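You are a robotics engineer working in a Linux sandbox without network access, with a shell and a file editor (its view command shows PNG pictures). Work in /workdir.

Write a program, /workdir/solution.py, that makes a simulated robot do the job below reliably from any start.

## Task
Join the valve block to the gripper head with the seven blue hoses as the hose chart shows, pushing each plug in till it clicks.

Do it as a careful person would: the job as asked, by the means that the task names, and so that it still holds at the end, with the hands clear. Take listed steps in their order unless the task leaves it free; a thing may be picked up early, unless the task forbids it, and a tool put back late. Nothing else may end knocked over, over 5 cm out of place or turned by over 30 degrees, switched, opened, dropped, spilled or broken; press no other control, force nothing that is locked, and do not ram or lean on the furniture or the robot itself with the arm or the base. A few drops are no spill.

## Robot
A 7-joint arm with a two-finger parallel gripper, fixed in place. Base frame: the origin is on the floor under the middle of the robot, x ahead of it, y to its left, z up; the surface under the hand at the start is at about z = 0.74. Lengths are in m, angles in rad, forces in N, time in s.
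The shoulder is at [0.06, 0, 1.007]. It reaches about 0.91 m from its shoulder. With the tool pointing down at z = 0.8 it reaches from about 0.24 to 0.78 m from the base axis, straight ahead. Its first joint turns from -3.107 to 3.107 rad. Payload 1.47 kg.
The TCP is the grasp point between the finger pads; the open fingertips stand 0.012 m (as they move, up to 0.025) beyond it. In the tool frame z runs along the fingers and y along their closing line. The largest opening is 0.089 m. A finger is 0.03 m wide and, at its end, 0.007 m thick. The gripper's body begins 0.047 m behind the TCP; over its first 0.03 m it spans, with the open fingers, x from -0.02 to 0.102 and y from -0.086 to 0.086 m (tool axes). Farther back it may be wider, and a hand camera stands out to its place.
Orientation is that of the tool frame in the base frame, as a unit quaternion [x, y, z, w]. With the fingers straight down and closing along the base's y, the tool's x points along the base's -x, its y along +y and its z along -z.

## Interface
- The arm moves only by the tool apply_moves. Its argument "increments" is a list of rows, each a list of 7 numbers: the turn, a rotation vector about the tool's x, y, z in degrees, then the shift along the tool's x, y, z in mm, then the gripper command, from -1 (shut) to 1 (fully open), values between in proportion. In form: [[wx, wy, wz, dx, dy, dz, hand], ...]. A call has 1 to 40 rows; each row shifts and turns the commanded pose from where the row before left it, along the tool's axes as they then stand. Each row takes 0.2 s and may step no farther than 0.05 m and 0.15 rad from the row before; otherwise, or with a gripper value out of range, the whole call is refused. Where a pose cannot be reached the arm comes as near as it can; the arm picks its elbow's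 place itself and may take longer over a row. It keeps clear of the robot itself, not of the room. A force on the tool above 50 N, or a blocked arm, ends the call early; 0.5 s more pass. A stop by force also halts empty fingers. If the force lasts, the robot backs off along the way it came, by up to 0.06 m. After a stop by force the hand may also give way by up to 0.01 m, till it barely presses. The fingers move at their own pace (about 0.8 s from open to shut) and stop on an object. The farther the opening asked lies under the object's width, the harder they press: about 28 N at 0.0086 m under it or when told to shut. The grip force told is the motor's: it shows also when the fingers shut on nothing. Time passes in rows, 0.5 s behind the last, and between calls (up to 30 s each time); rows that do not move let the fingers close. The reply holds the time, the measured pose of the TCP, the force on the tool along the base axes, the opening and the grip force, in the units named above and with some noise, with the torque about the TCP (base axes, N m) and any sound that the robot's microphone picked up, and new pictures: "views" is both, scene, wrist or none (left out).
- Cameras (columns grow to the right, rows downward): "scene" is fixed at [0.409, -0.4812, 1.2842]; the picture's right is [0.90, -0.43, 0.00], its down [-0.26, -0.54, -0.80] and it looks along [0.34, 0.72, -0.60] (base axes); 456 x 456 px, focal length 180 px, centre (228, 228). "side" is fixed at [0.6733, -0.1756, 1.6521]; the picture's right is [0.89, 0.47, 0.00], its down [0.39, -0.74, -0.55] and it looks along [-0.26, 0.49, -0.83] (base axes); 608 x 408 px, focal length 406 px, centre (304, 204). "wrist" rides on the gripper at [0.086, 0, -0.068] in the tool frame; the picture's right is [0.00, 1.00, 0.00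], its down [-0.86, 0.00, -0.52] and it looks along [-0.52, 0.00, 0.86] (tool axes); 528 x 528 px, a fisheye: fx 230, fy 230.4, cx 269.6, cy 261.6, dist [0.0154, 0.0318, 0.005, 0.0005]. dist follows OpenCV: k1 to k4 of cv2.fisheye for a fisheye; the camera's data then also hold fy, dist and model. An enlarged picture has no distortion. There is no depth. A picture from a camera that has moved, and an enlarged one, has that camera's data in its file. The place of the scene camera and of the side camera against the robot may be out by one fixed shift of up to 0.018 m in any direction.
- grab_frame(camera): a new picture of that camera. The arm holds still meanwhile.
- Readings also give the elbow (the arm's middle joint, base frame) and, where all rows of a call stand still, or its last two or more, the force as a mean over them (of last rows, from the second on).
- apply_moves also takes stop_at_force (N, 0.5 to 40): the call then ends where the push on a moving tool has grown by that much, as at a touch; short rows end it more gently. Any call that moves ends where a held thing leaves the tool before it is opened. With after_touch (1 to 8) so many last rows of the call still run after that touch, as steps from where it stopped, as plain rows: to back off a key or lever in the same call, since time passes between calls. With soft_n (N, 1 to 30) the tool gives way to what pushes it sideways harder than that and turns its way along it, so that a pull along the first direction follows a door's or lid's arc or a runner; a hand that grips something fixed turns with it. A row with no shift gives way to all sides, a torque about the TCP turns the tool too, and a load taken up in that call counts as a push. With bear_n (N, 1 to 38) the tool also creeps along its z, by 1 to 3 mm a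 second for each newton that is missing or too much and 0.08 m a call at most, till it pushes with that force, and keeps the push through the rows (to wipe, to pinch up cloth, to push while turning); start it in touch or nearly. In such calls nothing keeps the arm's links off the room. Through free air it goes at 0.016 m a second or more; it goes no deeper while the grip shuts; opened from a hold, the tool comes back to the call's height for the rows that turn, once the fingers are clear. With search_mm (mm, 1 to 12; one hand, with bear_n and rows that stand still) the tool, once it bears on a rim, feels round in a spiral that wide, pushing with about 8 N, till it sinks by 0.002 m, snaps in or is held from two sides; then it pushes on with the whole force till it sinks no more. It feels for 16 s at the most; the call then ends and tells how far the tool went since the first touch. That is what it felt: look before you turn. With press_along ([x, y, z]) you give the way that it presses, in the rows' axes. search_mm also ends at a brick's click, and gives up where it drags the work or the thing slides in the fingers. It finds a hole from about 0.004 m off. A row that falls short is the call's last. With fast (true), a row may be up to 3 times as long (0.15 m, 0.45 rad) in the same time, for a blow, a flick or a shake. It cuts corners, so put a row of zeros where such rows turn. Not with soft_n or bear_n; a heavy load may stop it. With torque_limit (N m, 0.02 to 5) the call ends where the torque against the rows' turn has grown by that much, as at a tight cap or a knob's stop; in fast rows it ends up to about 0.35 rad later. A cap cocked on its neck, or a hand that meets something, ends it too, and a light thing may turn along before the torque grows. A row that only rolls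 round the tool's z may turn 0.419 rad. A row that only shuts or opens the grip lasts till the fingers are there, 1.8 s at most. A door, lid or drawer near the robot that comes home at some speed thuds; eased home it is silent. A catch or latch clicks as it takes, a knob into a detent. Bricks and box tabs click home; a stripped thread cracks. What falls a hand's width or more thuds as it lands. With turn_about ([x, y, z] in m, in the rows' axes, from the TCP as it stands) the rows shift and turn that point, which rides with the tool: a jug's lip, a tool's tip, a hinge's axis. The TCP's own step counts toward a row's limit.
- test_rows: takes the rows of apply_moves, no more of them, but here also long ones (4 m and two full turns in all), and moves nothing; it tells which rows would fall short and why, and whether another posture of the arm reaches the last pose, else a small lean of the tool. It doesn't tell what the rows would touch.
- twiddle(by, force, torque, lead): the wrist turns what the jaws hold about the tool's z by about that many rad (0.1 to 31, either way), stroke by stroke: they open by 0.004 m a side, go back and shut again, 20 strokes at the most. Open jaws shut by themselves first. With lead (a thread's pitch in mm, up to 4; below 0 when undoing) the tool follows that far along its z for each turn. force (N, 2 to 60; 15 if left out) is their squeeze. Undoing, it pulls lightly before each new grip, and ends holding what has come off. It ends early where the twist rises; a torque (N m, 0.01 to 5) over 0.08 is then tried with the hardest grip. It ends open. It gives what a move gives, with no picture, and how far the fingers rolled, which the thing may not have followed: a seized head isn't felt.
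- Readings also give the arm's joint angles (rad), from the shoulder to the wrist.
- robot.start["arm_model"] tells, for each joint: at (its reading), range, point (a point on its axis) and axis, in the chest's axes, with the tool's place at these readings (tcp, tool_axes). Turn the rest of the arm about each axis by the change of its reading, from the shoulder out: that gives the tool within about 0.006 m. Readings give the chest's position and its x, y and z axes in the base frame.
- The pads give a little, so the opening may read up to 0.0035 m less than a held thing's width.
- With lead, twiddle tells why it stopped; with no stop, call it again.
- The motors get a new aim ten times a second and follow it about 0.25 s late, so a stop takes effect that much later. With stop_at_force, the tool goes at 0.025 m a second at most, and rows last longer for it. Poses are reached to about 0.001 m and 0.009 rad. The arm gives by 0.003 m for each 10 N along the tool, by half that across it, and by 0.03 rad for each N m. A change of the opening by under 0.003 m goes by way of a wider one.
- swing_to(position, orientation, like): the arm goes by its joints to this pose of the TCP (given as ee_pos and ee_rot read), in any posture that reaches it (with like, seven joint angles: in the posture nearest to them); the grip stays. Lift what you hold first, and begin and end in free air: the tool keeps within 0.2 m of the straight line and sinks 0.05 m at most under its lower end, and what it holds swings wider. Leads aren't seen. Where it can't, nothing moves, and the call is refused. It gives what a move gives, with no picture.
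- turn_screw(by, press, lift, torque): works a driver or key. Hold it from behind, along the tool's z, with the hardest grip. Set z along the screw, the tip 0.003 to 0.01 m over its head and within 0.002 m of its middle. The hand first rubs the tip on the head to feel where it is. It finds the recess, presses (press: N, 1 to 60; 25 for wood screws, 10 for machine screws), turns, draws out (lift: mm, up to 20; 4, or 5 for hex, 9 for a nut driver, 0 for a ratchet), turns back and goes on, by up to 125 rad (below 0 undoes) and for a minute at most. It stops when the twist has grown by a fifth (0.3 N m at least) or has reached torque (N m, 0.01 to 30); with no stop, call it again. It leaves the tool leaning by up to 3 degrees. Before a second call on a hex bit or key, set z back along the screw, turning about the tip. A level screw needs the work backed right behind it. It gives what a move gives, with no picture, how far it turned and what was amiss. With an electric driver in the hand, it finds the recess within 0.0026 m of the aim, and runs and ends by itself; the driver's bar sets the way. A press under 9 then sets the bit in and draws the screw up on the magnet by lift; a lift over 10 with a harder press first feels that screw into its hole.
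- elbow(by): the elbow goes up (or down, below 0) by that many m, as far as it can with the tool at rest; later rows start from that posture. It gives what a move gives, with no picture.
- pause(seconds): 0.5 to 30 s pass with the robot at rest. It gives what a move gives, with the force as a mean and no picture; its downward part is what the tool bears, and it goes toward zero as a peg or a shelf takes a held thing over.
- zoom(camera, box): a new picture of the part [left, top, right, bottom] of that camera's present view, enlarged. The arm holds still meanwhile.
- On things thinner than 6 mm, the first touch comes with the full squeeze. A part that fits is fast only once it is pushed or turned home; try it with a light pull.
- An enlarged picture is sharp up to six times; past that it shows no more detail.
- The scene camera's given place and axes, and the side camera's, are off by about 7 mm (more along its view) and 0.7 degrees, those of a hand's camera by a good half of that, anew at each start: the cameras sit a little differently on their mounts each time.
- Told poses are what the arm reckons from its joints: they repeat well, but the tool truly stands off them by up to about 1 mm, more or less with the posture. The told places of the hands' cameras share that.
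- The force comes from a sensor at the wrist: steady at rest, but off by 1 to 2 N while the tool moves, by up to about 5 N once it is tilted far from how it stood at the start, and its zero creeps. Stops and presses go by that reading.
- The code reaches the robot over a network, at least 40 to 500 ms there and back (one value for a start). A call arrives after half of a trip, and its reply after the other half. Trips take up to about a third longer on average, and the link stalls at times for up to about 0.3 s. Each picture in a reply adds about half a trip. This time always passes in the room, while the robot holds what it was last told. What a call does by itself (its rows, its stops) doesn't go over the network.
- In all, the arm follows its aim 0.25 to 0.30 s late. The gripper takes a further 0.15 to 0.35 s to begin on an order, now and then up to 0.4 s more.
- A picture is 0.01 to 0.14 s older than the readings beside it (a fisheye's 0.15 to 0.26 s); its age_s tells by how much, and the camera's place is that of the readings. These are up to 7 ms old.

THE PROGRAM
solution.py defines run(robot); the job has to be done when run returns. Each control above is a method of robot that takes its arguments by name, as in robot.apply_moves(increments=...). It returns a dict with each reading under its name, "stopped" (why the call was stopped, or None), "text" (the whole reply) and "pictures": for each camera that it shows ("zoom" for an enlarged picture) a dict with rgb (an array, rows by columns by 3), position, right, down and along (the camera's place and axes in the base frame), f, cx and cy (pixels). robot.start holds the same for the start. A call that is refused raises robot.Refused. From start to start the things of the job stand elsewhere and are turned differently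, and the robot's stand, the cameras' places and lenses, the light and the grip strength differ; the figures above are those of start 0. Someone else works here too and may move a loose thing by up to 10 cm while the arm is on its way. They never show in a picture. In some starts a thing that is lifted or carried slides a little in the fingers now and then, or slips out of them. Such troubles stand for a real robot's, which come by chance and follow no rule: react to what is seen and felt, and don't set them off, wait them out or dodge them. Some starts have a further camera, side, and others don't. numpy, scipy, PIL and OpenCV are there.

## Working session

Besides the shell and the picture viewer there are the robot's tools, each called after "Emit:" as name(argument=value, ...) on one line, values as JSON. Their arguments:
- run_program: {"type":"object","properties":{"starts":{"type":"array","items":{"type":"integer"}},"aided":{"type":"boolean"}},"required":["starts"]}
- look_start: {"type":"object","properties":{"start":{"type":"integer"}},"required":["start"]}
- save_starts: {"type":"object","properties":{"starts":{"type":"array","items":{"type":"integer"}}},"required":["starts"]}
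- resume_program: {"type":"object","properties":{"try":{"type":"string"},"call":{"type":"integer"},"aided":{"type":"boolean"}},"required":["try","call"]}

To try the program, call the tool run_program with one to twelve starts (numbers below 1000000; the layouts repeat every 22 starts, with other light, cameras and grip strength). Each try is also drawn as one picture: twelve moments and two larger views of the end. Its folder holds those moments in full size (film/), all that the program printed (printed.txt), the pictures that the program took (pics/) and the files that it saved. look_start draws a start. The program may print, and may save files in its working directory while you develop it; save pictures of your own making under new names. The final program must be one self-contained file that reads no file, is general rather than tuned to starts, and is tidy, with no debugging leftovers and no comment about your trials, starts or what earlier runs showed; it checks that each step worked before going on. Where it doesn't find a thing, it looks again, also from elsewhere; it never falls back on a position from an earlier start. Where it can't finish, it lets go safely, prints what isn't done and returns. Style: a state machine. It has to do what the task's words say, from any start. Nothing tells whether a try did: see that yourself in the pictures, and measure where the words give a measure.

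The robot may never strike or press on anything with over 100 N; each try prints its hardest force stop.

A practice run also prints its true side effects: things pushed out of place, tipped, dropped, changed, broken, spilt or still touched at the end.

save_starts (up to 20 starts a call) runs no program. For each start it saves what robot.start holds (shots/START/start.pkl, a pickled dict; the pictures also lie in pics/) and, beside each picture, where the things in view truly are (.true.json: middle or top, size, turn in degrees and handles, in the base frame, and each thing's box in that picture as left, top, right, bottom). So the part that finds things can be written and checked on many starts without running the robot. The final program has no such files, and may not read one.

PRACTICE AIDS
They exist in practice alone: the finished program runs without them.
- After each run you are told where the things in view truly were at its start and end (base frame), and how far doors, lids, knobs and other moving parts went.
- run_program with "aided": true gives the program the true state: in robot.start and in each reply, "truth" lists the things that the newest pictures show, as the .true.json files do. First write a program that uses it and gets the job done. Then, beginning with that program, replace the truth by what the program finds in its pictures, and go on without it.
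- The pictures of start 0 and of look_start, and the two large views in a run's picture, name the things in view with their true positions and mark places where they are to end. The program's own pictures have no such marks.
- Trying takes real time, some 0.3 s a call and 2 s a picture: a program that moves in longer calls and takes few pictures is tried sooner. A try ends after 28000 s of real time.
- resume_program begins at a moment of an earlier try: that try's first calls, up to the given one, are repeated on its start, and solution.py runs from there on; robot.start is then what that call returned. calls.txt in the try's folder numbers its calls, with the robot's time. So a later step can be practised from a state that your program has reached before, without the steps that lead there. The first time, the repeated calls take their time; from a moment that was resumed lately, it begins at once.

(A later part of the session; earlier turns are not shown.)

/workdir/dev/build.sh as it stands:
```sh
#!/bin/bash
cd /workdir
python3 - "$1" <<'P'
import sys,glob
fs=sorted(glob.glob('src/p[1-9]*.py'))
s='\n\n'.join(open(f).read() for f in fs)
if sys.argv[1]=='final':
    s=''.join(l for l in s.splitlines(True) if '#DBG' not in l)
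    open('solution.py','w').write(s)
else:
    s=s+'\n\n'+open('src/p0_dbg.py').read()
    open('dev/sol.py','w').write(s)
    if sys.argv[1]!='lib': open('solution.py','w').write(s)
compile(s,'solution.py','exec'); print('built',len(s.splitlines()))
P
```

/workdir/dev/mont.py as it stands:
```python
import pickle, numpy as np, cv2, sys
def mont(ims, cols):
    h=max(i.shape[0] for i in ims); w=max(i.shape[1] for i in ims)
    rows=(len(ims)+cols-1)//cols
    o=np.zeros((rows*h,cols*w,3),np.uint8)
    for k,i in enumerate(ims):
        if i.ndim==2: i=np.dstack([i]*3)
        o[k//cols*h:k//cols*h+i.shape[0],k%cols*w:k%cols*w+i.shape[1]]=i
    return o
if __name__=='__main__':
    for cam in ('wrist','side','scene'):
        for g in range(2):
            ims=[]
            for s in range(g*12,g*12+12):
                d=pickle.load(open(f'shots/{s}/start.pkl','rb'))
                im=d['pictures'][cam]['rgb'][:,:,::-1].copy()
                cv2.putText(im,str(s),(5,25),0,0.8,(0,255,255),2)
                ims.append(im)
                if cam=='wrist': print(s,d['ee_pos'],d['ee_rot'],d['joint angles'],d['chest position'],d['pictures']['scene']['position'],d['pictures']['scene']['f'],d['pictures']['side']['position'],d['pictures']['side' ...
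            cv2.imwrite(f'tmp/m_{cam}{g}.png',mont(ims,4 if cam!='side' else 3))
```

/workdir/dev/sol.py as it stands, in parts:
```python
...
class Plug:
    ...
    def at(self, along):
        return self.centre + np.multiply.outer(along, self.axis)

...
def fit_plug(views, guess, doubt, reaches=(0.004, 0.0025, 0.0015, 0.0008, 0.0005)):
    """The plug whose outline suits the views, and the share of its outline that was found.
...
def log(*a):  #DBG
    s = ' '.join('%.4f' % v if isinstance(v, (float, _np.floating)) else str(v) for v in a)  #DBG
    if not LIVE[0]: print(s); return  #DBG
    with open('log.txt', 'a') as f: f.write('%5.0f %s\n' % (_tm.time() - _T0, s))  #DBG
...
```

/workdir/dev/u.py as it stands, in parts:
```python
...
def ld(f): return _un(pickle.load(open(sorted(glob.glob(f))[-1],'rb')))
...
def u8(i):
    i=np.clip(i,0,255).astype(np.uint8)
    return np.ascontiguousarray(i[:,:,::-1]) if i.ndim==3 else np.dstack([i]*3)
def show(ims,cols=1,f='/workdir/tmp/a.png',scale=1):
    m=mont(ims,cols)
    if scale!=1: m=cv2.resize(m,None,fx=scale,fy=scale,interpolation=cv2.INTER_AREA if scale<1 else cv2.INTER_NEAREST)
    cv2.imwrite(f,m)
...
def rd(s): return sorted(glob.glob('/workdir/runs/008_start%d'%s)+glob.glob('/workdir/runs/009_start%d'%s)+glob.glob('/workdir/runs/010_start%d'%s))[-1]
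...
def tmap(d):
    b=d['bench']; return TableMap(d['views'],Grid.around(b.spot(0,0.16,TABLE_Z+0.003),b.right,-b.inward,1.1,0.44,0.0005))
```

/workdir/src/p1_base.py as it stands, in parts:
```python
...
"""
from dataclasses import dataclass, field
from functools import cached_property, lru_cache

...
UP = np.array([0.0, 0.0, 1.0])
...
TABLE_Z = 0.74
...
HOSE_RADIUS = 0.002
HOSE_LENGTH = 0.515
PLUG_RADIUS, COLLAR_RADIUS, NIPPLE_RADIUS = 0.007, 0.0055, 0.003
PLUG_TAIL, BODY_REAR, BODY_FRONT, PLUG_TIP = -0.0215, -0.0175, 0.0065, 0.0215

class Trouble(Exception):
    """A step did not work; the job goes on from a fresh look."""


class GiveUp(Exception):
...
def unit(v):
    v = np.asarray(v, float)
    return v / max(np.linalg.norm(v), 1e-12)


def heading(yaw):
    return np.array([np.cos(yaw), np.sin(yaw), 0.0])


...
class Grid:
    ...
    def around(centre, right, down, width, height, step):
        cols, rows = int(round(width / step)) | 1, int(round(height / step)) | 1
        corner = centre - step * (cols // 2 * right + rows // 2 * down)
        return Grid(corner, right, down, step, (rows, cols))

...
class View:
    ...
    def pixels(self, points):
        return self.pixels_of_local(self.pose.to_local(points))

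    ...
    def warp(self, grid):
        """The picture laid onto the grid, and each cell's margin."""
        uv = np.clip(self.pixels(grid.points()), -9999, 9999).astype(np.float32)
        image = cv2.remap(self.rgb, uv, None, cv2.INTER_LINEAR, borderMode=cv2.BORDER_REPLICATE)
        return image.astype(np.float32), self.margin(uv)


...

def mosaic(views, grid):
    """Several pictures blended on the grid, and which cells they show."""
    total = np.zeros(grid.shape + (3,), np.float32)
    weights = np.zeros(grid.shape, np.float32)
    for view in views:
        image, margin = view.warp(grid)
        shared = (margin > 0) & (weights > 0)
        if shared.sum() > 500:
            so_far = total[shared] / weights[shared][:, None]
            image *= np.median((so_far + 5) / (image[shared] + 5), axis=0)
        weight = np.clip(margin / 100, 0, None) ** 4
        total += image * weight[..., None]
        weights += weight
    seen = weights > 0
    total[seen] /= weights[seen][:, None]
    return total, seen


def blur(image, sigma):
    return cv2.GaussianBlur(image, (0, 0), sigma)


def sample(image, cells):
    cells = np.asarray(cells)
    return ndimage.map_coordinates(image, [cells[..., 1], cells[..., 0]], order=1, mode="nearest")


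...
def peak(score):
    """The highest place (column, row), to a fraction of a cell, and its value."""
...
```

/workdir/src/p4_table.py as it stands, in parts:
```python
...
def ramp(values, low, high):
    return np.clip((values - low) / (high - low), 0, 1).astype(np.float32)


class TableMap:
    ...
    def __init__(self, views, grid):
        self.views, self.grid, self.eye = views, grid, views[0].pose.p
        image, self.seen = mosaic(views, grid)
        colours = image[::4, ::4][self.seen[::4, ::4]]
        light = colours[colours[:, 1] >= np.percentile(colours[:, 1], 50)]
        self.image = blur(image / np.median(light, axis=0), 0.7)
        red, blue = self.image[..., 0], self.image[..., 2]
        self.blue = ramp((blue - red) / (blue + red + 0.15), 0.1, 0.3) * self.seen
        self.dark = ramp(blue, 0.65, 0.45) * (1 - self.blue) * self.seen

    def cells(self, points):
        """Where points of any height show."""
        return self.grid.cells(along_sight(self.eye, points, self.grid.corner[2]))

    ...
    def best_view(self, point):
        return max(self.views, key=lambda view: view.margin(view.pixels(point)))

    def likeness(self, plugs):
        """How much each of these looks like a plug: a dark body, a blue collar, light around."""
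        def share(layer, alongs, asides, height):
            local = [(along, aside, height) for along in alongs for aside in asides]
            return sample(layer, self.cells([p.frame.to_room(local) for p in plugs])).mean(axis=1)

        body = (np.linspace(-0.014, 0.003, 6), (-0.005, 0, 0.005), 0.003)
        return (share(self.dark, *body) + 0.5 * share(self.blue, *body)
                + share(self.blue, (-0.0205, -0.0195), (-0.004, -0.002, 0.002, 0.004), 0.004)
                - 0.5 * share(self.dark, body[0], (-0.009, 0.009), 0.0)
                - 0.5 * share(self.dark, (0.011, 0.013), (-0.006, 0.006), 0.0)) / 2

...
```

```bash
cd /workdir && python3 - <<'E'
s=open('/workdir/src/p1_base.py').read()
a=s.index("def mosaic("); b=s.index("def blur(")
s=s[:a]+'''def mosaic(views, grid):
    """Several pictures blended on the grid, and which cells they show."""
    total = np.zeros(grid.shape + (3,), np.float32)
    weights = np.zeros(grid.shape, np.float32)
    coarse = np.mgrid[0:grid.shape[1]:16, 0:grid.shape[0]:16].reshape(2, -1).T
    for view in views:
        inside = coarse[view.margin(view.pixels(grid.points(coarse))) > 0]
        if not len(inside):
            continue
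        low = np.maximum(inside.min(axis=0) - 16, 0)
        part = np.s_[low[1]:inside[:, 1].max() + 16, low[0]:inside[:, 0].max() + 16]
        image, margin = view.warp(replace(grid, corner=grid.points(low), shape=weights[part].shape))
        shared = (margin > 0) & (weights[part] > 0)
        if shared.sum() > 500:
            so_far = total[part][shared][::7] / weights[part][shared][::7, None]
            image *= np.median((so_far + 5) / (image[shared][::7] + 5), axis=0)
        weight = np.square(np.square(np.clip(margin / 100, 0, None)))
        total[part] += image * weight[..., None]
        weights[part] += weight
    return total / np.maximum(weights, 1e-30)[..., None], weights > 1e-12


'''+s[b:]
s=s.replace("from dataclasses import dataclass, field\n","from dataclasses import dataclass, field, replace\n")
open('/workdir/src/p1_base.py','w').write(s)
s=open('/workdir/src/p4_table.py').read()
a=s.index("    def likeness(")
s=s[:a]+'''    def likeness(self, centres, yaws):
        """How much these places look like a plug: a dark body, a blue collar, light around."""
        ahead = np.stack([np.cos(yaws), np.sin(yaws), np.zeros_like(yaws)], axis=-1)

        def share(layer, alongs, asides, height):
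            points = [centres + along * ahead + aside * np.cross(ahead, UP) + height * UP
                      for along in alongs for aside in asides]
            return sample(layer, self.cells(points)).mean(axis=0)

        body = (np.linspace(-0.014, 0.003, 6), (-0.005, 0, 0.005), 0.003)
        return (share(self.dark, *body) + 0.5 * share(self.blue, *body)
                + share(self.blue, (-0.0205, -0.0195), (-0.004, -0.002, 0.002, 0.004), 0.004)
                - 0.5 * share(self.dark, body[0], (-0.009, 0.009), 0.0)
                - 0.5 * share(self.dark, (0.011, 0.013), (-0.006, 0.006), 0.0)) / 2

    def plugs(self):
        """Every plug that shows, as if it lay on the table."""
        radius = int(0.005 / self.grid.step)
        score = blur(self.dark, 0.6 * radius) - 0.7 * cv2.blur(self.dark, (14 * radius,) * 2)
        collars = cv2.blur(self.blue, (radius, radius))
        score *= cv2.dilate(collars, np.ones((8 * radius,) * 2)) > 0.6
        yaws, aheads = np.meshgrid(np.radians(np.arange(0, 360, 8)), np.arange(0, 0.0121, 0.0015))
        shifts = aheads[..., None] * np.dstack([np.cos(yaws), np.sin(yaws), 0 * yaws])
        found = []
        self.dbg = []  #DBG
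        for _ in range(30):
            cell, value = peak(score)
            if value < 0.45:
                break
            cv2.circle(score, cell.astype(int).tolist(), 2 * radius, 0, -1)
            middle = self.points(cell, TABLE_Z + PLUG_RADIUS)
            likeness = self.likeness(middle + shifts, yaws)
            best = np.unravel_index(np.argmax(likeness), likeness.shape)
            if likeness[best] < 0.5:
                continue
            plug, share = fit_plug([self.best_view(middle)], Plug(middle + shifts[best], yaws[best]),
                                   (0.005, 0.005, 0.0001, 0.3, 0.005), (0.003, 0.0015, 0.001))
            likeness = self.likeness(plug.centre[None], np.array([plug.yaw]))[0]
            plug.dbg = (round(value, 2), round(share, 2), round(float(likeness), 2)); self.dbg.append(plug)  #DBG
            if share * likeness > 0.3 and all(
                    np.linalg.norm(plug.at(-0.005) - other.at(-0.005)) > 0.011 for other in found):
                found.append(plug)
                ends = self.cells(plug.at(np.array([-0.012, 0.012]))).astype(int).tolist()
                cv2.line(score, *ends, 0, 3 * radius)
        return found
'''
open('/workdir/src/p4_table.py','w').write(s)
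E
dev/build.sh lib; cd dev; cat >> u.py <<'E'
def drawmap(m,ps=(),paths=()):
    im=u8(m.image*190)
    cols=[(0,0,255),(0,200,0),(0,200,255),(255,0,255),(255,255,0),(0,120,255),(255,255,255),(0,0,0)]
    for k,p in enumerate(paths):
        if p is not None: cv2.polylines(im,[np.round(p).astype(np.int32)],False,cols[k%8],2)
    for k,p in enumerate(ps):
        a,b=m.cells(p.at(np.array([-0.0215,0.0215]))).astype(int).tolist()
        cv2.arrowedLine(im,a,b,(0,255,255),2); cv2.putText(im,str(k),(b[0]-10,b[1]-18),0,0.9,(0,0,160),2)
    return im
E
cat > t4.py <<'E'
from u import *
ims=[]
for s in range(22):
    d=ld(rd(s)+'/d004_over.pkl'); t=time.time(); m=tmap(d); t1=time.time(); ps=m.plugs()
    print(s,len(ps),'%.1f %.1f'%(t1-t,time.time()-t1),len(m.dbg),'worst',sorted([p.dbg for p in ps],key=lambda d:d[1]*d[2])[:1],'rej',[p.dbg for p in m.dbg if p not in ps][:4])
    if len(ps)!=14 or s==19: ims+=[drawmap(m,ps),u8(np.dstack([m.dark,m.dark,m.blue])*255)]
show(ims[:8],2,scale=0.4)
E
python3 t4.py
```

```text
built 788
0 14 0.7 0.9 22 worst [(0.84, 0.81, 0.75)] rej [(0.67, 0.24, 0.72), (0.6, 0.17, 0.63), (0.52, 0.23, 0.75), (0.51, 0.15, 0.52)]
1 14 0.5 0.6 22 worst [(0.81, 0.69, 0.87)] rej [(0.65, 0.29, 0.62), (0.62, 0.21, 0.67), (0.57, 0.19, 0.73), (0.51, 0.21, 0.6)]
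2 14 0.4 0.5 18 worst [(0.91, 0.79, 0.95)] rej [(0.58, 0.21, 0.69), (0.55, 0.28, 0.77), (0.51, 0.15, 0.74), (0.5, 0.2, 0.7)]
3 13 0.4 0.7 26 worst [(0.9, 0.74, 0.92)] rej [(0.83, 0.08, 0.57), (0.83, 0.29, 0.7), (0.82, 0.13, 0.49), (0.82, 0.09, 0.35)]
4 14 0.4 0.6 18 worst [(0.91, 0.78, 0.99)] rej [(0.49, 0.31, 0.79), (0.49, 0.16, 0.57), (0.47, 0.34, 0.86), (0.46, 0.18, 0.76)]
5 14 0.5 0.8 17 worst [(0.81, 0.78, 0.88)] rej [(0.6, 0.17, 0.61), (0.53, 0.25, 0.74), (0.48, 0.23, 0.61)]
6 14 0.5 1.1 24 worst [(0.8, 0.56, 0.9)] rej [(0.65, 0.25, 0.45), (0.57, 0.18, 0.68), (0.55, 0.14, 0.77), (0.54, 0.24, 0.74)]
7 14 0.5 1.0 24 worst [(0.84, 0.63, 0.73)] rej [(0.68, 0.26, 0.61), (0.62, 0.26, 0.68), (0.58, 0.23, 0.68), (0.58, 0.21, 0.77)]
8 14 0.5 0.6 15 worst [(0.88, 0.77, 0.96)] rej [(0.55, 0.17, 0.68)]
9 14 0.4 0.7 17 worst [(0.89, 0.59, 0.97)] rej [(0.55, 0.25, 0.74), (0.5, 0.16, 0.56), (0.46, 0.2, 0.54)]
10 14 0.5 0.7 16 worst [(0.89, 0.78, 1.0)] rej [(0.51, 0.22, 0.75), (0.48, 0.16, 0.64)]
11 14 0.5 0.8 21 worst [(0.92, 0.82, 0.82)] rej [(0.57, 0.18, 0.67), (0.55, 0.22, 0.82), (0.47, 0.2, 0.7), (0.47, 0.21, 0.73)]
12 14 0.5 1.0 23 worst [(0.79, 0.69, 0.7)] rej [(0.81, 0.25, 0.62), (0.77, 0.19, 0.5), (0.74, 0.27, 0.63), (0.58, 0.16, 0.74)]
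13 14 0.5 0.7 18 worst [(0.9, 0.8, 0.9)] rej [(0.66, 0.25, 0.8), (0.52, 0.15, 0.61), (0.51, 0.2, 0.74), (0.49, 0.3, 0.83)]
14 14 0.5 0.8 19 worst [(0.88, 0.66, 0.92)] rej [(0.53, 0.15, 0.6), (0.52, 0.19, 0.53), (0.49, 0.28, 0.72), (0.46, 0.2, 0.73)]
15 14 0.5 0.9 21 worst [(0.89, 0.75, 0.93)] rej [(0.79, 0.15, 0.75), (0.57, 0.2, 0.77), (0.57, 0.22, 0.72), (0.54, 0.3, 0.65)]
16 14 0.5 1.3 22 worst [(0.79, 0.51, 0.86)] rej [(0.68, 0.3, 0.67), (0.65, 0.19, 0.64), (0.58, 0.12, 0.67), (0.54, 0.21, 0.71)]
17 14 0.5 0.7 16 worst [(0.89, 0.81, 0.98)] rej [(0.48, 0.22, 0.61), (0.46, 0.22, 0.76)]
18 14 0.5 0.9 23 worst [(0.85, 0.74, 0.86)] rej [(0.83, 0.09, 0.56), (0.83, 0.06, 0.46), (0.82, 0.09, 0.37), (0.69, 0.23, 0.63)]
19 13 0.4 1.0 26 worst [(0.91, 0.7, 0.88)] rej [(0.67, 0.56, 0.83), (0.63, 0.25, 0.53), (0.6, 0.28, 0.73), (0.58, 0.15, 0.69)]
20 14 0.4 0.8 23 worst [(0.62, 0.54, 0.57)] rej [(0.77, 0.28, 0.61), (0.61, 0.17, 0.62), (0.58, 0.16, 0.61), (0.52, 0.2, 0.71)]
21 14 0.4 0.6 18 worst [(0.86, 0.65, 0.98)] rej [(0.78, 0.26, 0.54), (0.57, 0.14, 0.68), (0.53, 0.13, 0.64), (0.5, 0.26, 0.72)]
```

View /workdir/tmp/a.png

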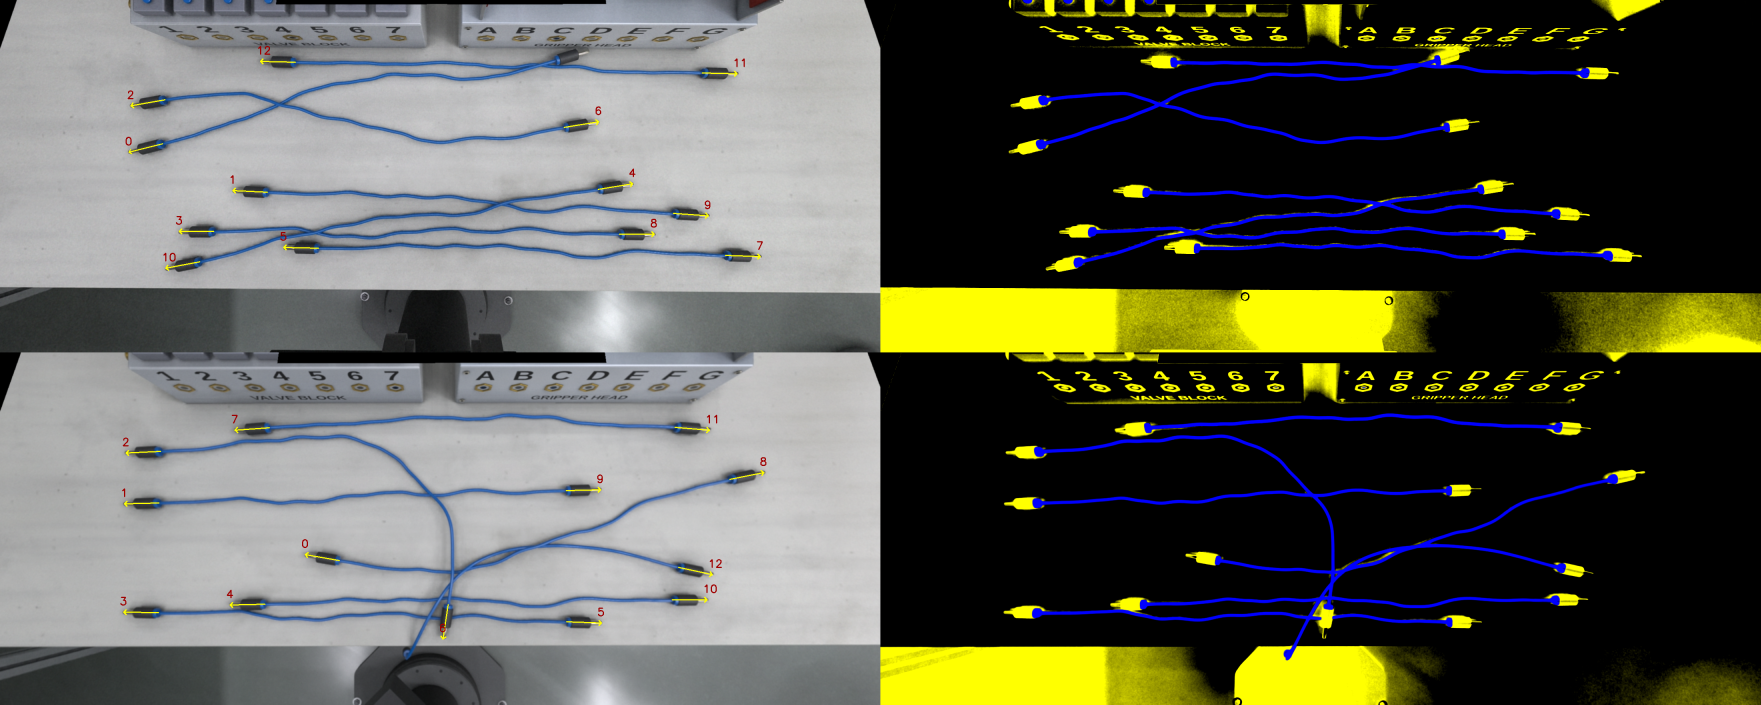

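```bash
cd /workdir/dev && cat > t5.py <<'E'
from u import *
def ridge(I,s):
    xx=ndimage.gaussian_filter(I,s,order=(0,2));yy=ndimage.gaussian_filter(I,s,order=(2,0));xy=ndimage.gaussian_filter(I,s,order=(1,1))
    return -(0.5*(xx+yy)-np.hypot(0.5*(xx-yy),xy))*s*s
ims=[]
for s,x,y in ((5,1220,165),(4,1000,585),(6,1230,240),(21,1290,255),(10,1320,345),(11,1090,480),(19,1200,520)):
    m=tmap(ld(rd(s)+'/d004_over.pkl'))
    im=m.image[y-50:y+50,x-130:x+130]; bl=m.blue[y-50:y+50,x-130:x+130]
    I1=im[...,2]-im[...,0]
    I2=np.minimum(im[...,2]+0.5*im[...,1],3.0*I1)
    r1=ridge(I1,1.5); r2=ridge(I2,1.5); r3=ridge(im[...,2]+im[...,1],1.2)*bl
    print(s,[np.percentile(r[bl>0.9],85) for r in (r1,r2,r3)])
    ims+=[u8(im*190)]+[u8(r/np.percentile(r[bl>0.9],85)*200) for r in (r1,r3)]
show(ims,3,scale=2)
E
python3 t5.py
```

```text
5 [np.float32(0.10417457), np.float32(0.16692013), np.float32(0.14936535)]
4 [np.float32(0.09973931), np.float32(0.17043346), np.float32(0.15271889)]
6 [np.float32(0.09653918), np.float32(0.15761855), np.float32(0.12743124)]
21 [np.float32(0.08899419), np.float32(0.14754102), np.float32(0.11291969)]
10 [np.float32(0.10071371), np.float32(0.15578814), np.float32(0.12371354)]
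11 [np.float32(0.10244744), np.float32(0.15365142), np.float32(0.09495479)]
19 [np.float32(0.09145835), np.float32(0.17050293), np.float32(0.08580989)]
```

View /workdir/tmp/a.png

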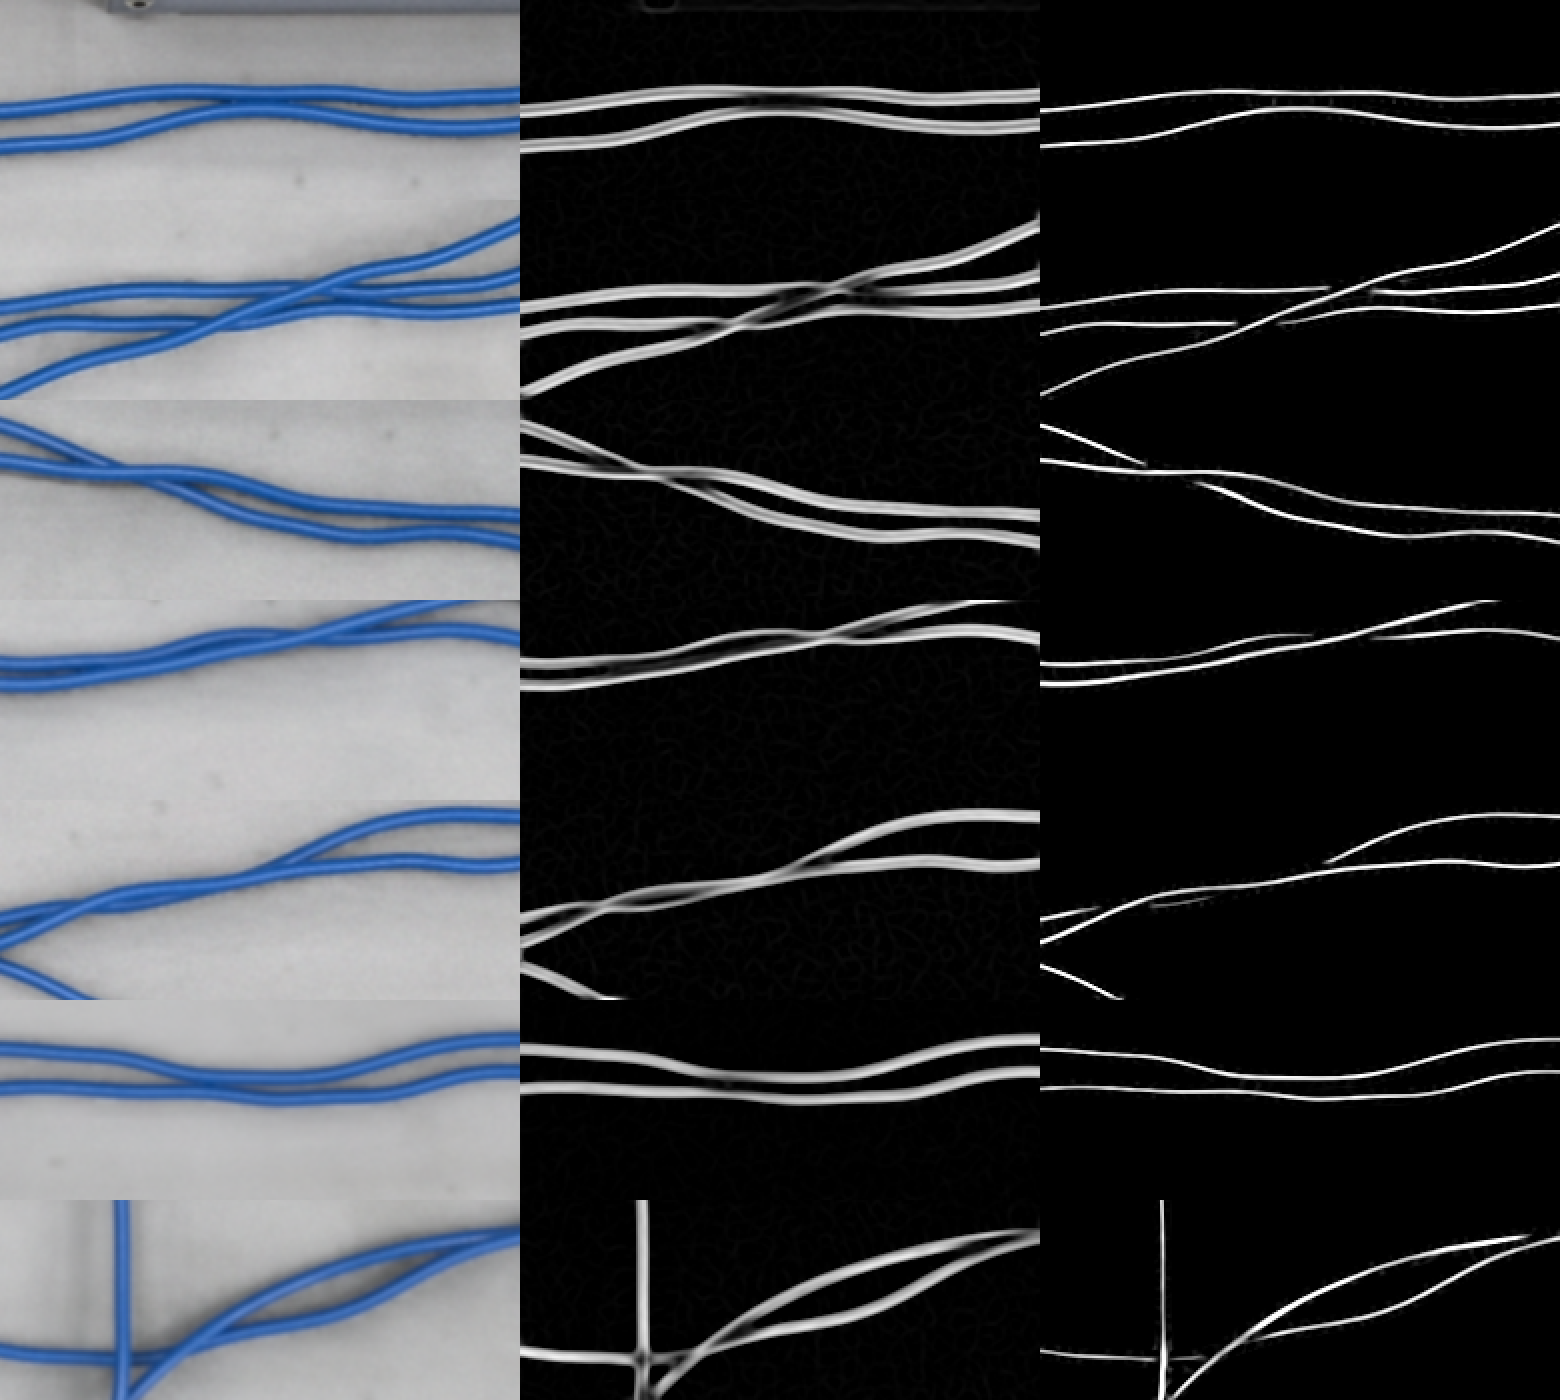

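```bash
cd /workdir && cat > src/p5_hoses.py <<'E'
# --------------------------------------------------------------------------- the hoses

def arc_lengths(line):
    return np.r_[0, np.cumsum(np.linalg.norm(np.diff(line, axis=0), axis=1))]


def along_line(line, distances):
    lengths = arc_lengths(line)
    return np.stack([np.interp(distances, lengths, column) for column in line.T], axis=-1)


def find_strands(table, plugs):
    """The gleam along each hose, as lines of cells.  It breaks off under another hose."""
    light = table.image[..., 1] + table.image[..., 2]
    light = blur(light, 1.1)
    xx, xy, yy = (-cv2.Sobel(light, -1, *order) for order in ((2, 0), (1, 1), (0, 2)))
    inside = cv2.erode(table.blue, np.ones((2, 2)))
    for plug in plugs:
        ends = table.cells(plug.at(np.array([BODY_REAR, BODY_FRONT]))).astype(int).tolist()
        cv2.line(inside, *ends, 0, int(2 * PLUG_RADIUS / table.grid.step))
    gleam = (0.5 * (xx + yy) + np.hypot(0.5 * (xx - yy), xy)) * inside
    usual = np.percentile(gleam[inside > 0.9], 85)
    curvature = np.dstack([xx, 2 * xy, yy]) * (inside / usual)[..., None]
    owner = np.zeros(gleam.shape, np.int32)
    asides = np.linspace(-1.2, 1.2, 9)

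    def follow(here, way):
        line = []
        while len(line) < 600:
            normal = np.array([-way[1], way[0]])
            spots = here + 2 * way + np.outer(asides, normal)
            across = cv2.remap(curvature, np.float32([spots, spots + way]), None, cv2.INTER_LINEAR)
            across = across.mean(axis=0) @ [normal[0] ** 2, normal[0] * normal[1], normal[1] ** 2]
            best = np.argmax(across - 0.08 * asides ** 2)
            if across[best] < 0.2 or owner[int(spots[best, 1]), int(spots[best, 0])]:
                break
            way, here = unit(way + 0.17 * (spots[best] - here)), spots[best]
            line.append(here)
        return line

    rows, cols = np.nonzero((gleam > 0.4 * usual) & (gleam == cv2.dilate(gleam, np.ones((3, 3)))))
    strands = []
    for k in np.argsort(-gleam[rows, cols]):
        row, col = rows[k], cols[k]
        if owner[row, col]:
            continue
        seed = np.array([col, row], float)
        way = heading(0.5 * np.arctan2(-2 * xy[row, col], yy[row, col] - xx[row, col]))[:2]
        line = np.array(follow(seed, -way)[::-1] + [seed] + follow(seed, way))
        if len(line) >= 8:
            cv2.polylines(owner, [line.astype(np.int32)], False, 1, 2)
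            strands.append(line)
    # Where one strand runs into another, leave open which of them goes on.
    tips = np.array([line[end] for line in strands for end in (0, -1)])
    pieces = []
    for k, line in enumerate(strands):
        near = cKDTree(np.delete(tips, [2 * k, 2 * k + 1], axis=0)).query(line)[0] < 3
        labels, count = ndimage.label(~ndimage.binary_dilation(near))
        pieces += [line[labels == label + 1] for label in range(count)]
    return [ndimage.gaussian_filter1d(line, 1, axis=0, mode="nearest")[1:-1]
            for line in pieces if len(line) >= 8]


def bridge(start, start_way, end, end_way, count):
    """Smooth curves between ends that point at each other."""
    t = np.linspace(0, 1, count).reshape((-1,) + (1,) * np.ndim(start))
    gap = np.linalg.norm(end - start, axis=-1, keepdims=True)
    return (start + (end - start) * t * t * (3 - 2 * t)
            + gap * t * (1 - t) * (start_way * (1 - t) + end_way * t))


class Strands:
    """The strands, and how unlikely it is that one end goes on in another.  Strand k has
    the ends 2k and 2k + 1; the plugs' ends follow."""

    def __init__(self, table, plugs):
        self.table = table
        self.lines = find_strands(table, plugs)
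        self.lengths = np.array([arc_lengths(line)[-1] for line in self.lines]) * table.grid.step
        stubs = [way[:8][[0, -1]] for line in self.lines for way in (line, line[::-1])]
        self.first_plug = len(stubs)
        stubs += [table.cells(plug.at(np.array([PLUG_TAIL, 0]))) for plug in plugs]
        self.tips = np.array([stub[0] for stub in stubs])
        self.ways = np.array([unit(stub[0] - stub[1]) for stub in stubs])
        stopping = np.r_[np.repeat(np.clip(200 * self.lengths, 1, 6), 2), np.full(len(plugs), 7)]
        odds = np.exp(-self.gap_costs()) + np.diag(np.exp(-2 * stopping))
        share = np.ones(len(odds))
        for _ in range(300):              # each end has just one partner
            share = np.sqrt(share / (odds @ share))
        self.costs = -np.log(np.maximum(odds * np.outer(share, share), 1e-30))

    def gap_costs(self):
        step = self.table.grid.step
        a, b = cKDTree(self.tips).query_pairs(0.12 / step, output_type="ndarray").T
        chord = (self.tips[b] - self.tips[a]) * step
        gap = np.linalg.norm(chord, axis=1)
        middle = self.ways[a] - self.ways[b]
        middle /= np.linalg.norm(middle, axis=1, keepdims=True) + 1e-9
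        ahead = (chord * middle).sum(axis=1)
        aside_squared = gap ** 2 - np.clip(ahead + 0.002, 0, abs(ahead)) ** 2
        turn = np.arccos(np.clip(-(self.ways[a] * self.ways[b]).sum(axis=1), -1, 1))
        at_plug = b >= self.first_plug
        turn_spread = 0.012 + 0.03 * at_plug + 2.0 * gap + 100 * gap ** 2
        aside_spread = 0.0004 ** 2 + 0.0018 ** 2 * at_plug + 0.003 * gap ** 2 + 0.15 * gap ** 3
        cover = np.maximum(self.table.blue, 0.8 * self.table.dark)
        curves = bridge(self.tips[a], self.ways[a], self.tips[b], self.ways[b], 20)
        cost = (6 * np.log1p((turn ** 2 / turn_spread + aside_squared / aside_spread) / 10)
                + 0.5 * np.log(turn_spread * aside_spread / 2e-9)
                + 500 * gap * (1 - sample(cover, curves).mean(axis=0)))
        costs = np.full((len(self.tips),) * 2, np.inf)
        costs[a, b] = costs[b, a] = cost
        return costs

    def routes(self, start):
        """The likely ways on from an end: cost, length, and the ends passed in turn."""
        queue = [(0.0, 0.0, (start,))]
        for _ in range(1500):
            if not queue:
                return
            cost, length, passed = heapq.heappop(queue)
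            for end in np.nonzero(self.costs[passed[-1]] < UNLIKELY - cost)[0].tolist():
                further = cost + self.costs[passed[-1], end]
                longer = length + math.dist(self.tips[end], self.tips[passed[-1]]) * self.table.grid.step
                if end == passed[-1] or (end >= self.first_plug and end != start):
                    yield further, longer, passed + (end,)
                elif end not in passed and longer + self.lengths[end // 2] < HOSE_LENGTH + 0.08:
                    heapq.heappush(queue, (further, longer + self.lengths[end // 2],
                                           passed + (end, end ^ 1)))

    def line(self, passed):
        """The cells along a route, and which of them lie hidden."""
        cells, hidden = [], []
        for a, b in zip(passed[::2], passed[1::2]):
            if a != b:
                count = int(math.dist(self.tips[a], self.tips[b]) / 2) + 2
                cells += list(bridge(self.tips[a], self.ways[a], self.tips[b], self.ways[b], count))
                hidden += [True] * count
            if b != passed[-1]:
                cells += list(self.lines[b // 2][::-1 if b % 2 else 1])
                hidden += [False] * len(self.lines[b // 2])
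        return np.array(cells), np.array(hidden)
E
python3 - <<'E'
s=open('/workdir/src/p1_base.py').read()
s=s.replace("from dataclasses import","import heapq\nimport math\nfrom dataclasses import",1)
s=s.replace("\n\n\nclass Trouble","\n\nUNLIKELY = 12.0                   # costs are minus the logarithm of the odds\n\n\nclass Trouble",1)
open('/workdir/src/p1_base.py','w').write(s)
s=open('/workdir/src/p4_table.py').read()
s=s.replace("        self.dark = ramp(blue, 0.65, 0.45) * (1 - self.blue) * self.seen\n","""        ground = cv2.morphologyEx(blue, cv2.MORPH_CLOSE, np.ones((int(0.04 / grid.step),) * 2))
        self.dark = ramp(blue / np.maximum(ground, 0.6), 0.72, 0.45) * (1 - self.blue) * self.seen
""")
open('/workdir/src/p4_table.py','w').write(s)
E
dev/build.sh lib; cd dev; cat > t6.py <<'E'
from u import *
ims=[]
for s in range(22):
    d=ld(rd(s)+'/d004_over.pkl'); m=tmap(d); ps=m.plugs(); t=time.time()
    S=Strands(m,ps); t1=time.time(); paths=[]; out=[]
    for k in range(len(ps)):
        rs=[r for r in S.routes(S.first_plug+k) if r[2][-1]>=S.first_plug and r[2][-1]!=r[2][0]]
        if not rs: out.append('%d:-'%k); continue
        rs.sort(); c,l,p=rs[0]
        alt=[r for r in rs if r[2][-1]!=p[-1]]
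        if p[-1]>p[0]:
            out.append('%.1f/%.3f(%s)'%(c,l,'%.0f'%alt[0][0] if alt else '')); paths.append(S.line(p)[0])
    print(s,len(ps),len(S.lines),'%.1f %.1f'%(t1-t,time.time()-t1),' '.join(out))
    cv2.imwrite('/workdir/tmp/ov/t%d.png'%s,drawmap(m,ps,paths))
E
python3 t6.py
```

```text
built 936
0 14 9 0.3 0.0 0.0/0.511() 0.0/0.511() 0.0/0.511() 0.0/0.511() 0.0/0.510(7) 0.0/0.510() 0.0/0.512(5)
1 14 8 0.3 0.0 0.0/0.511() 0.0/0.510() 0.0/0.511() 0.0/0.511() 0.0/0.511() 0.0/0.511() 0.0/0.510()
2 14 13 0.3 0.0 0.0/0.511() 0.0/0.511() 0.0/0.509(10) 0.0/0.510() 0.0/0.511() 0.0/0.511() 0.0/0.509()
3 13 11 0.3 0.0 0:- 0.0/0.510() 0.0/0.512() 0.0/0.512() 0.0/0.509() 0.0/0.511() 0.0/0.511()
4 14 15 0.2 0.0 0.0/0.510(5) 0.0/0.511(11) 0.0/0.510() 0.0/0.511() 0.0/0.511() 0.0/0.511() 0.0/0.510(11)
5 14 8 0.2 0.0 0.0/0.511() 0.0/0.511() 0.0/0.512() 0.0/0.512() 0.0/0.511() 0.0/0.510() 0.0/0.511()
6 14 17 0.2 0.0 0.0/0.511() 0.0/0.510(6) 0.0/0.509() 0.0/0.511(6) 0.0/0.511() 0.0/0.509(6) 0.0/0.509()
7 14 9 0.3 0.0 0.0/0.509(9) 0.0/0.511() 0.0/0.511() 0.0/0.511() 0.0/0.512() 0.0/0.511() 0.0/0.509()
8 14 9 0.2 0.0 0.0/0.510() 0.0/0.511() 0.0/0.511() 0.0/0.511() 0.0/0.510() 0.0/0.511() 0.0/0.509()
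9 14 9 0.2 0.0 0.0/0.510() 0.0/0.509() 0.0/0.511() 0.0/0.511() 0.0/0.510() 0.0/0.511() 0.0/0.510()
10 14 14 0.2 0.0 0.0/0.509() 0.0/0.512(5) 0.4/0.511() 0.0/0.510() 0.0/0.510() 0.0/0.511() 0.0/0.511()
11 14 8 0.3 0.0 0.0/0.511() 0.0/0.511() 0.0/0.511() 0.0/0.509() 0.0/0.509() 0.0/0.510() 0.0/0.511()
12 13 9 0.2 0.0 0.0/0.512() 0.0/0.510() 0.0/0.511() 3:- 0.0/0.512() 0.0/0.512() 0.0/0.512()
13 14 10 0.3 0.0 0.0/0.511() 0.0/0.511() 0.0/0.511() 0.0/0.511(5) 0.0/0.511(5) 0.0/0.510() 0.0/0.509()
14 14 7 0.2 0.0 0.0/0.510() 0.0/0.511() 0.0/0.511() 0.0/0.511() 0.0/0.511() 0.0/0.511() 0.0/0.510()
15 14 10 0.3 0.0 0.0/0.510() 0.0/0.511() 0.0/0.511() 0.0/0.512(5) 0.0/0.511() 0.0/0.511() 0.0/0.510(5)
16 14 11 0.2 0.0 0.0/0.511() 0.0/0.511() 0.0/0.511() 0.0/0.512() 0.0/0.510(7) 0.0/0.509(10) 0.0/0.510()
17 14 10 0.2 0.0 0.0/0.509() 0.0/0.510() 0.0/0.511() 0.0/0.510() 0.0/0.511() 0.0/0.511() 0.0/0.510()
18 14 10 0.2 0.0 0.0/0.510() 0.0/0.512() 0.0/0.512() 0.0/0.512() 0.0/0.512() 0.0/0.510() 0.0/0.512()
19 13 19 0.1 0.0 0.0/0.512(5) 0.0/0.512(5) 0.9/0.511(10) 0.2/0.514() 0.0/0.513(8) 0.0/0.510()
20 13 17 0.2 0.0 0.0/0.510() 0.0/0.512(5) 0.0/0.511() 0.0/0.511() 0.0/0.510() 8:- 0.0/0.512()
21 14 10 0.2 0.0 0.0/0.510() 0.0/0.512() 0.0/0.511() 0.0/0.511() 0.0/0.511() 0.0/0.510(5) 0.0/0.512()
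```

```bash
cd /workdir/dev && sed -i 's/HOSE_LENGTH = 0.515/HOSE_LENGTH = 0.511/' ../src/p1_base.py && cat > t7.py <<'E'
from u import *
ims=[]
for s,x,y in ((3,1420,142),(12,760,135),(12,1545,135),(7,835,132),(20,1190,735)):
    m=tmap(ld(rd(s)+'/d004_over.pkl')); ps=m.plugs()
    print(s,[(p.dbg,np.degrees(p.yaw).round()) for p in m.dbg if np.linalg.norm(m.cells(p.centre)-[x,y])<60])
    sl=np.s_[y-50:y+50,x-90:x+90]
    print(m.image[y-25:y+25:2,x,2].round(2))
    ims+=[drawmap(m,m.dbg)[sl],u8(m.image*190)[sl],u8(np.dstack([m.dark,m.dark,m.blue])*255)[sl]]
show(ims,3,scale=2)
E
python3 t7.py
```

```text
3 [((0.79, 0.33, 0.76), np.float64(10.0)), ((0.73, 0.17, 0.61), np.float64(346.0)), ((0.73, 0.32, 0.78), np.float64(10.0)), ((0.64, 0.23, 0.69), np.float64(365.0)), ((0.61, 0.26, 0.68), np.float64(8.0))]
[0.44 0.38 0.41 0.45 0.44 0.32 0.22 0.25 0.27 0.3  0.33 0.39 0.45 0.5  0.48 0.45 0.4  0.36 0.32 0.33 0.53 0.6  0.64 0.6  0.84]
12 [((0.79, 0.38, 0.75), np.float64(142.0)), ((0.78, 0.27, 0.54), np.float64(105.0)), ((0.64, 0.18, 0.79), np.float64(162.0)), ((0.62, 0.23, 0.62), np.float64(50.0)), ((0.49, 0.18, 0.61), np.float64(62.0))]
[0.34 0.54 0.32 0.38 0.35 0.28 0.25 0.24 0.26 0.27 0.31 0.38 0.44 0.48 0.43 0.36 0.34 0.3  0.28 0.26 0.26 0.34 0.43 0.55 0.67]
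12 [((0.82, 0.32, 0.77), np.float64(324.0)), ((0.81, 0.39, 0.78), np.float64(306.0)), ((0.73, 0.26, 0.66), np.float64(352.0))]
[0.61 0.58 0.46 0.37 0.27 0.21 0.22 0.26 0.29 0.32 0.37 0.42 0.43 0.4  0.37 0.33 0.29 0.27 0.27 0.28 0.42 0.48 0.63 0.72 0.79]
7 [((0.85, 0.63, 0.73), np.float64(87.0)), ((0.7, 0.3, 0.58), np.float64(51.0)), ((0.46, 0.16, 0.54), np.float64(147.0))]
[0.55 0.67 0.45 0.33 0.32 0.22 0.2  0.23 0.27 0.3  0.34 0.39 0.41 0.38 0.35 0.32 0.3  0.28 0.28 0.36 0.52 0.61 0.71 0.75 0.79]
20 [((0.61, 0.19, 0.62), np.float64(181.0)), ((0.61, 0.42, 0.54), np.float64(152.0))]
[0.89 0.92 0.92 0.61 0.37 0.47 0.45 0.43 0.42 0.4  0.37 0.34 0.33 0.31 0.3  0.29 0.28 0.27 0.25 0.22 0.2  0.2  0.19 0.19 0.18]
```

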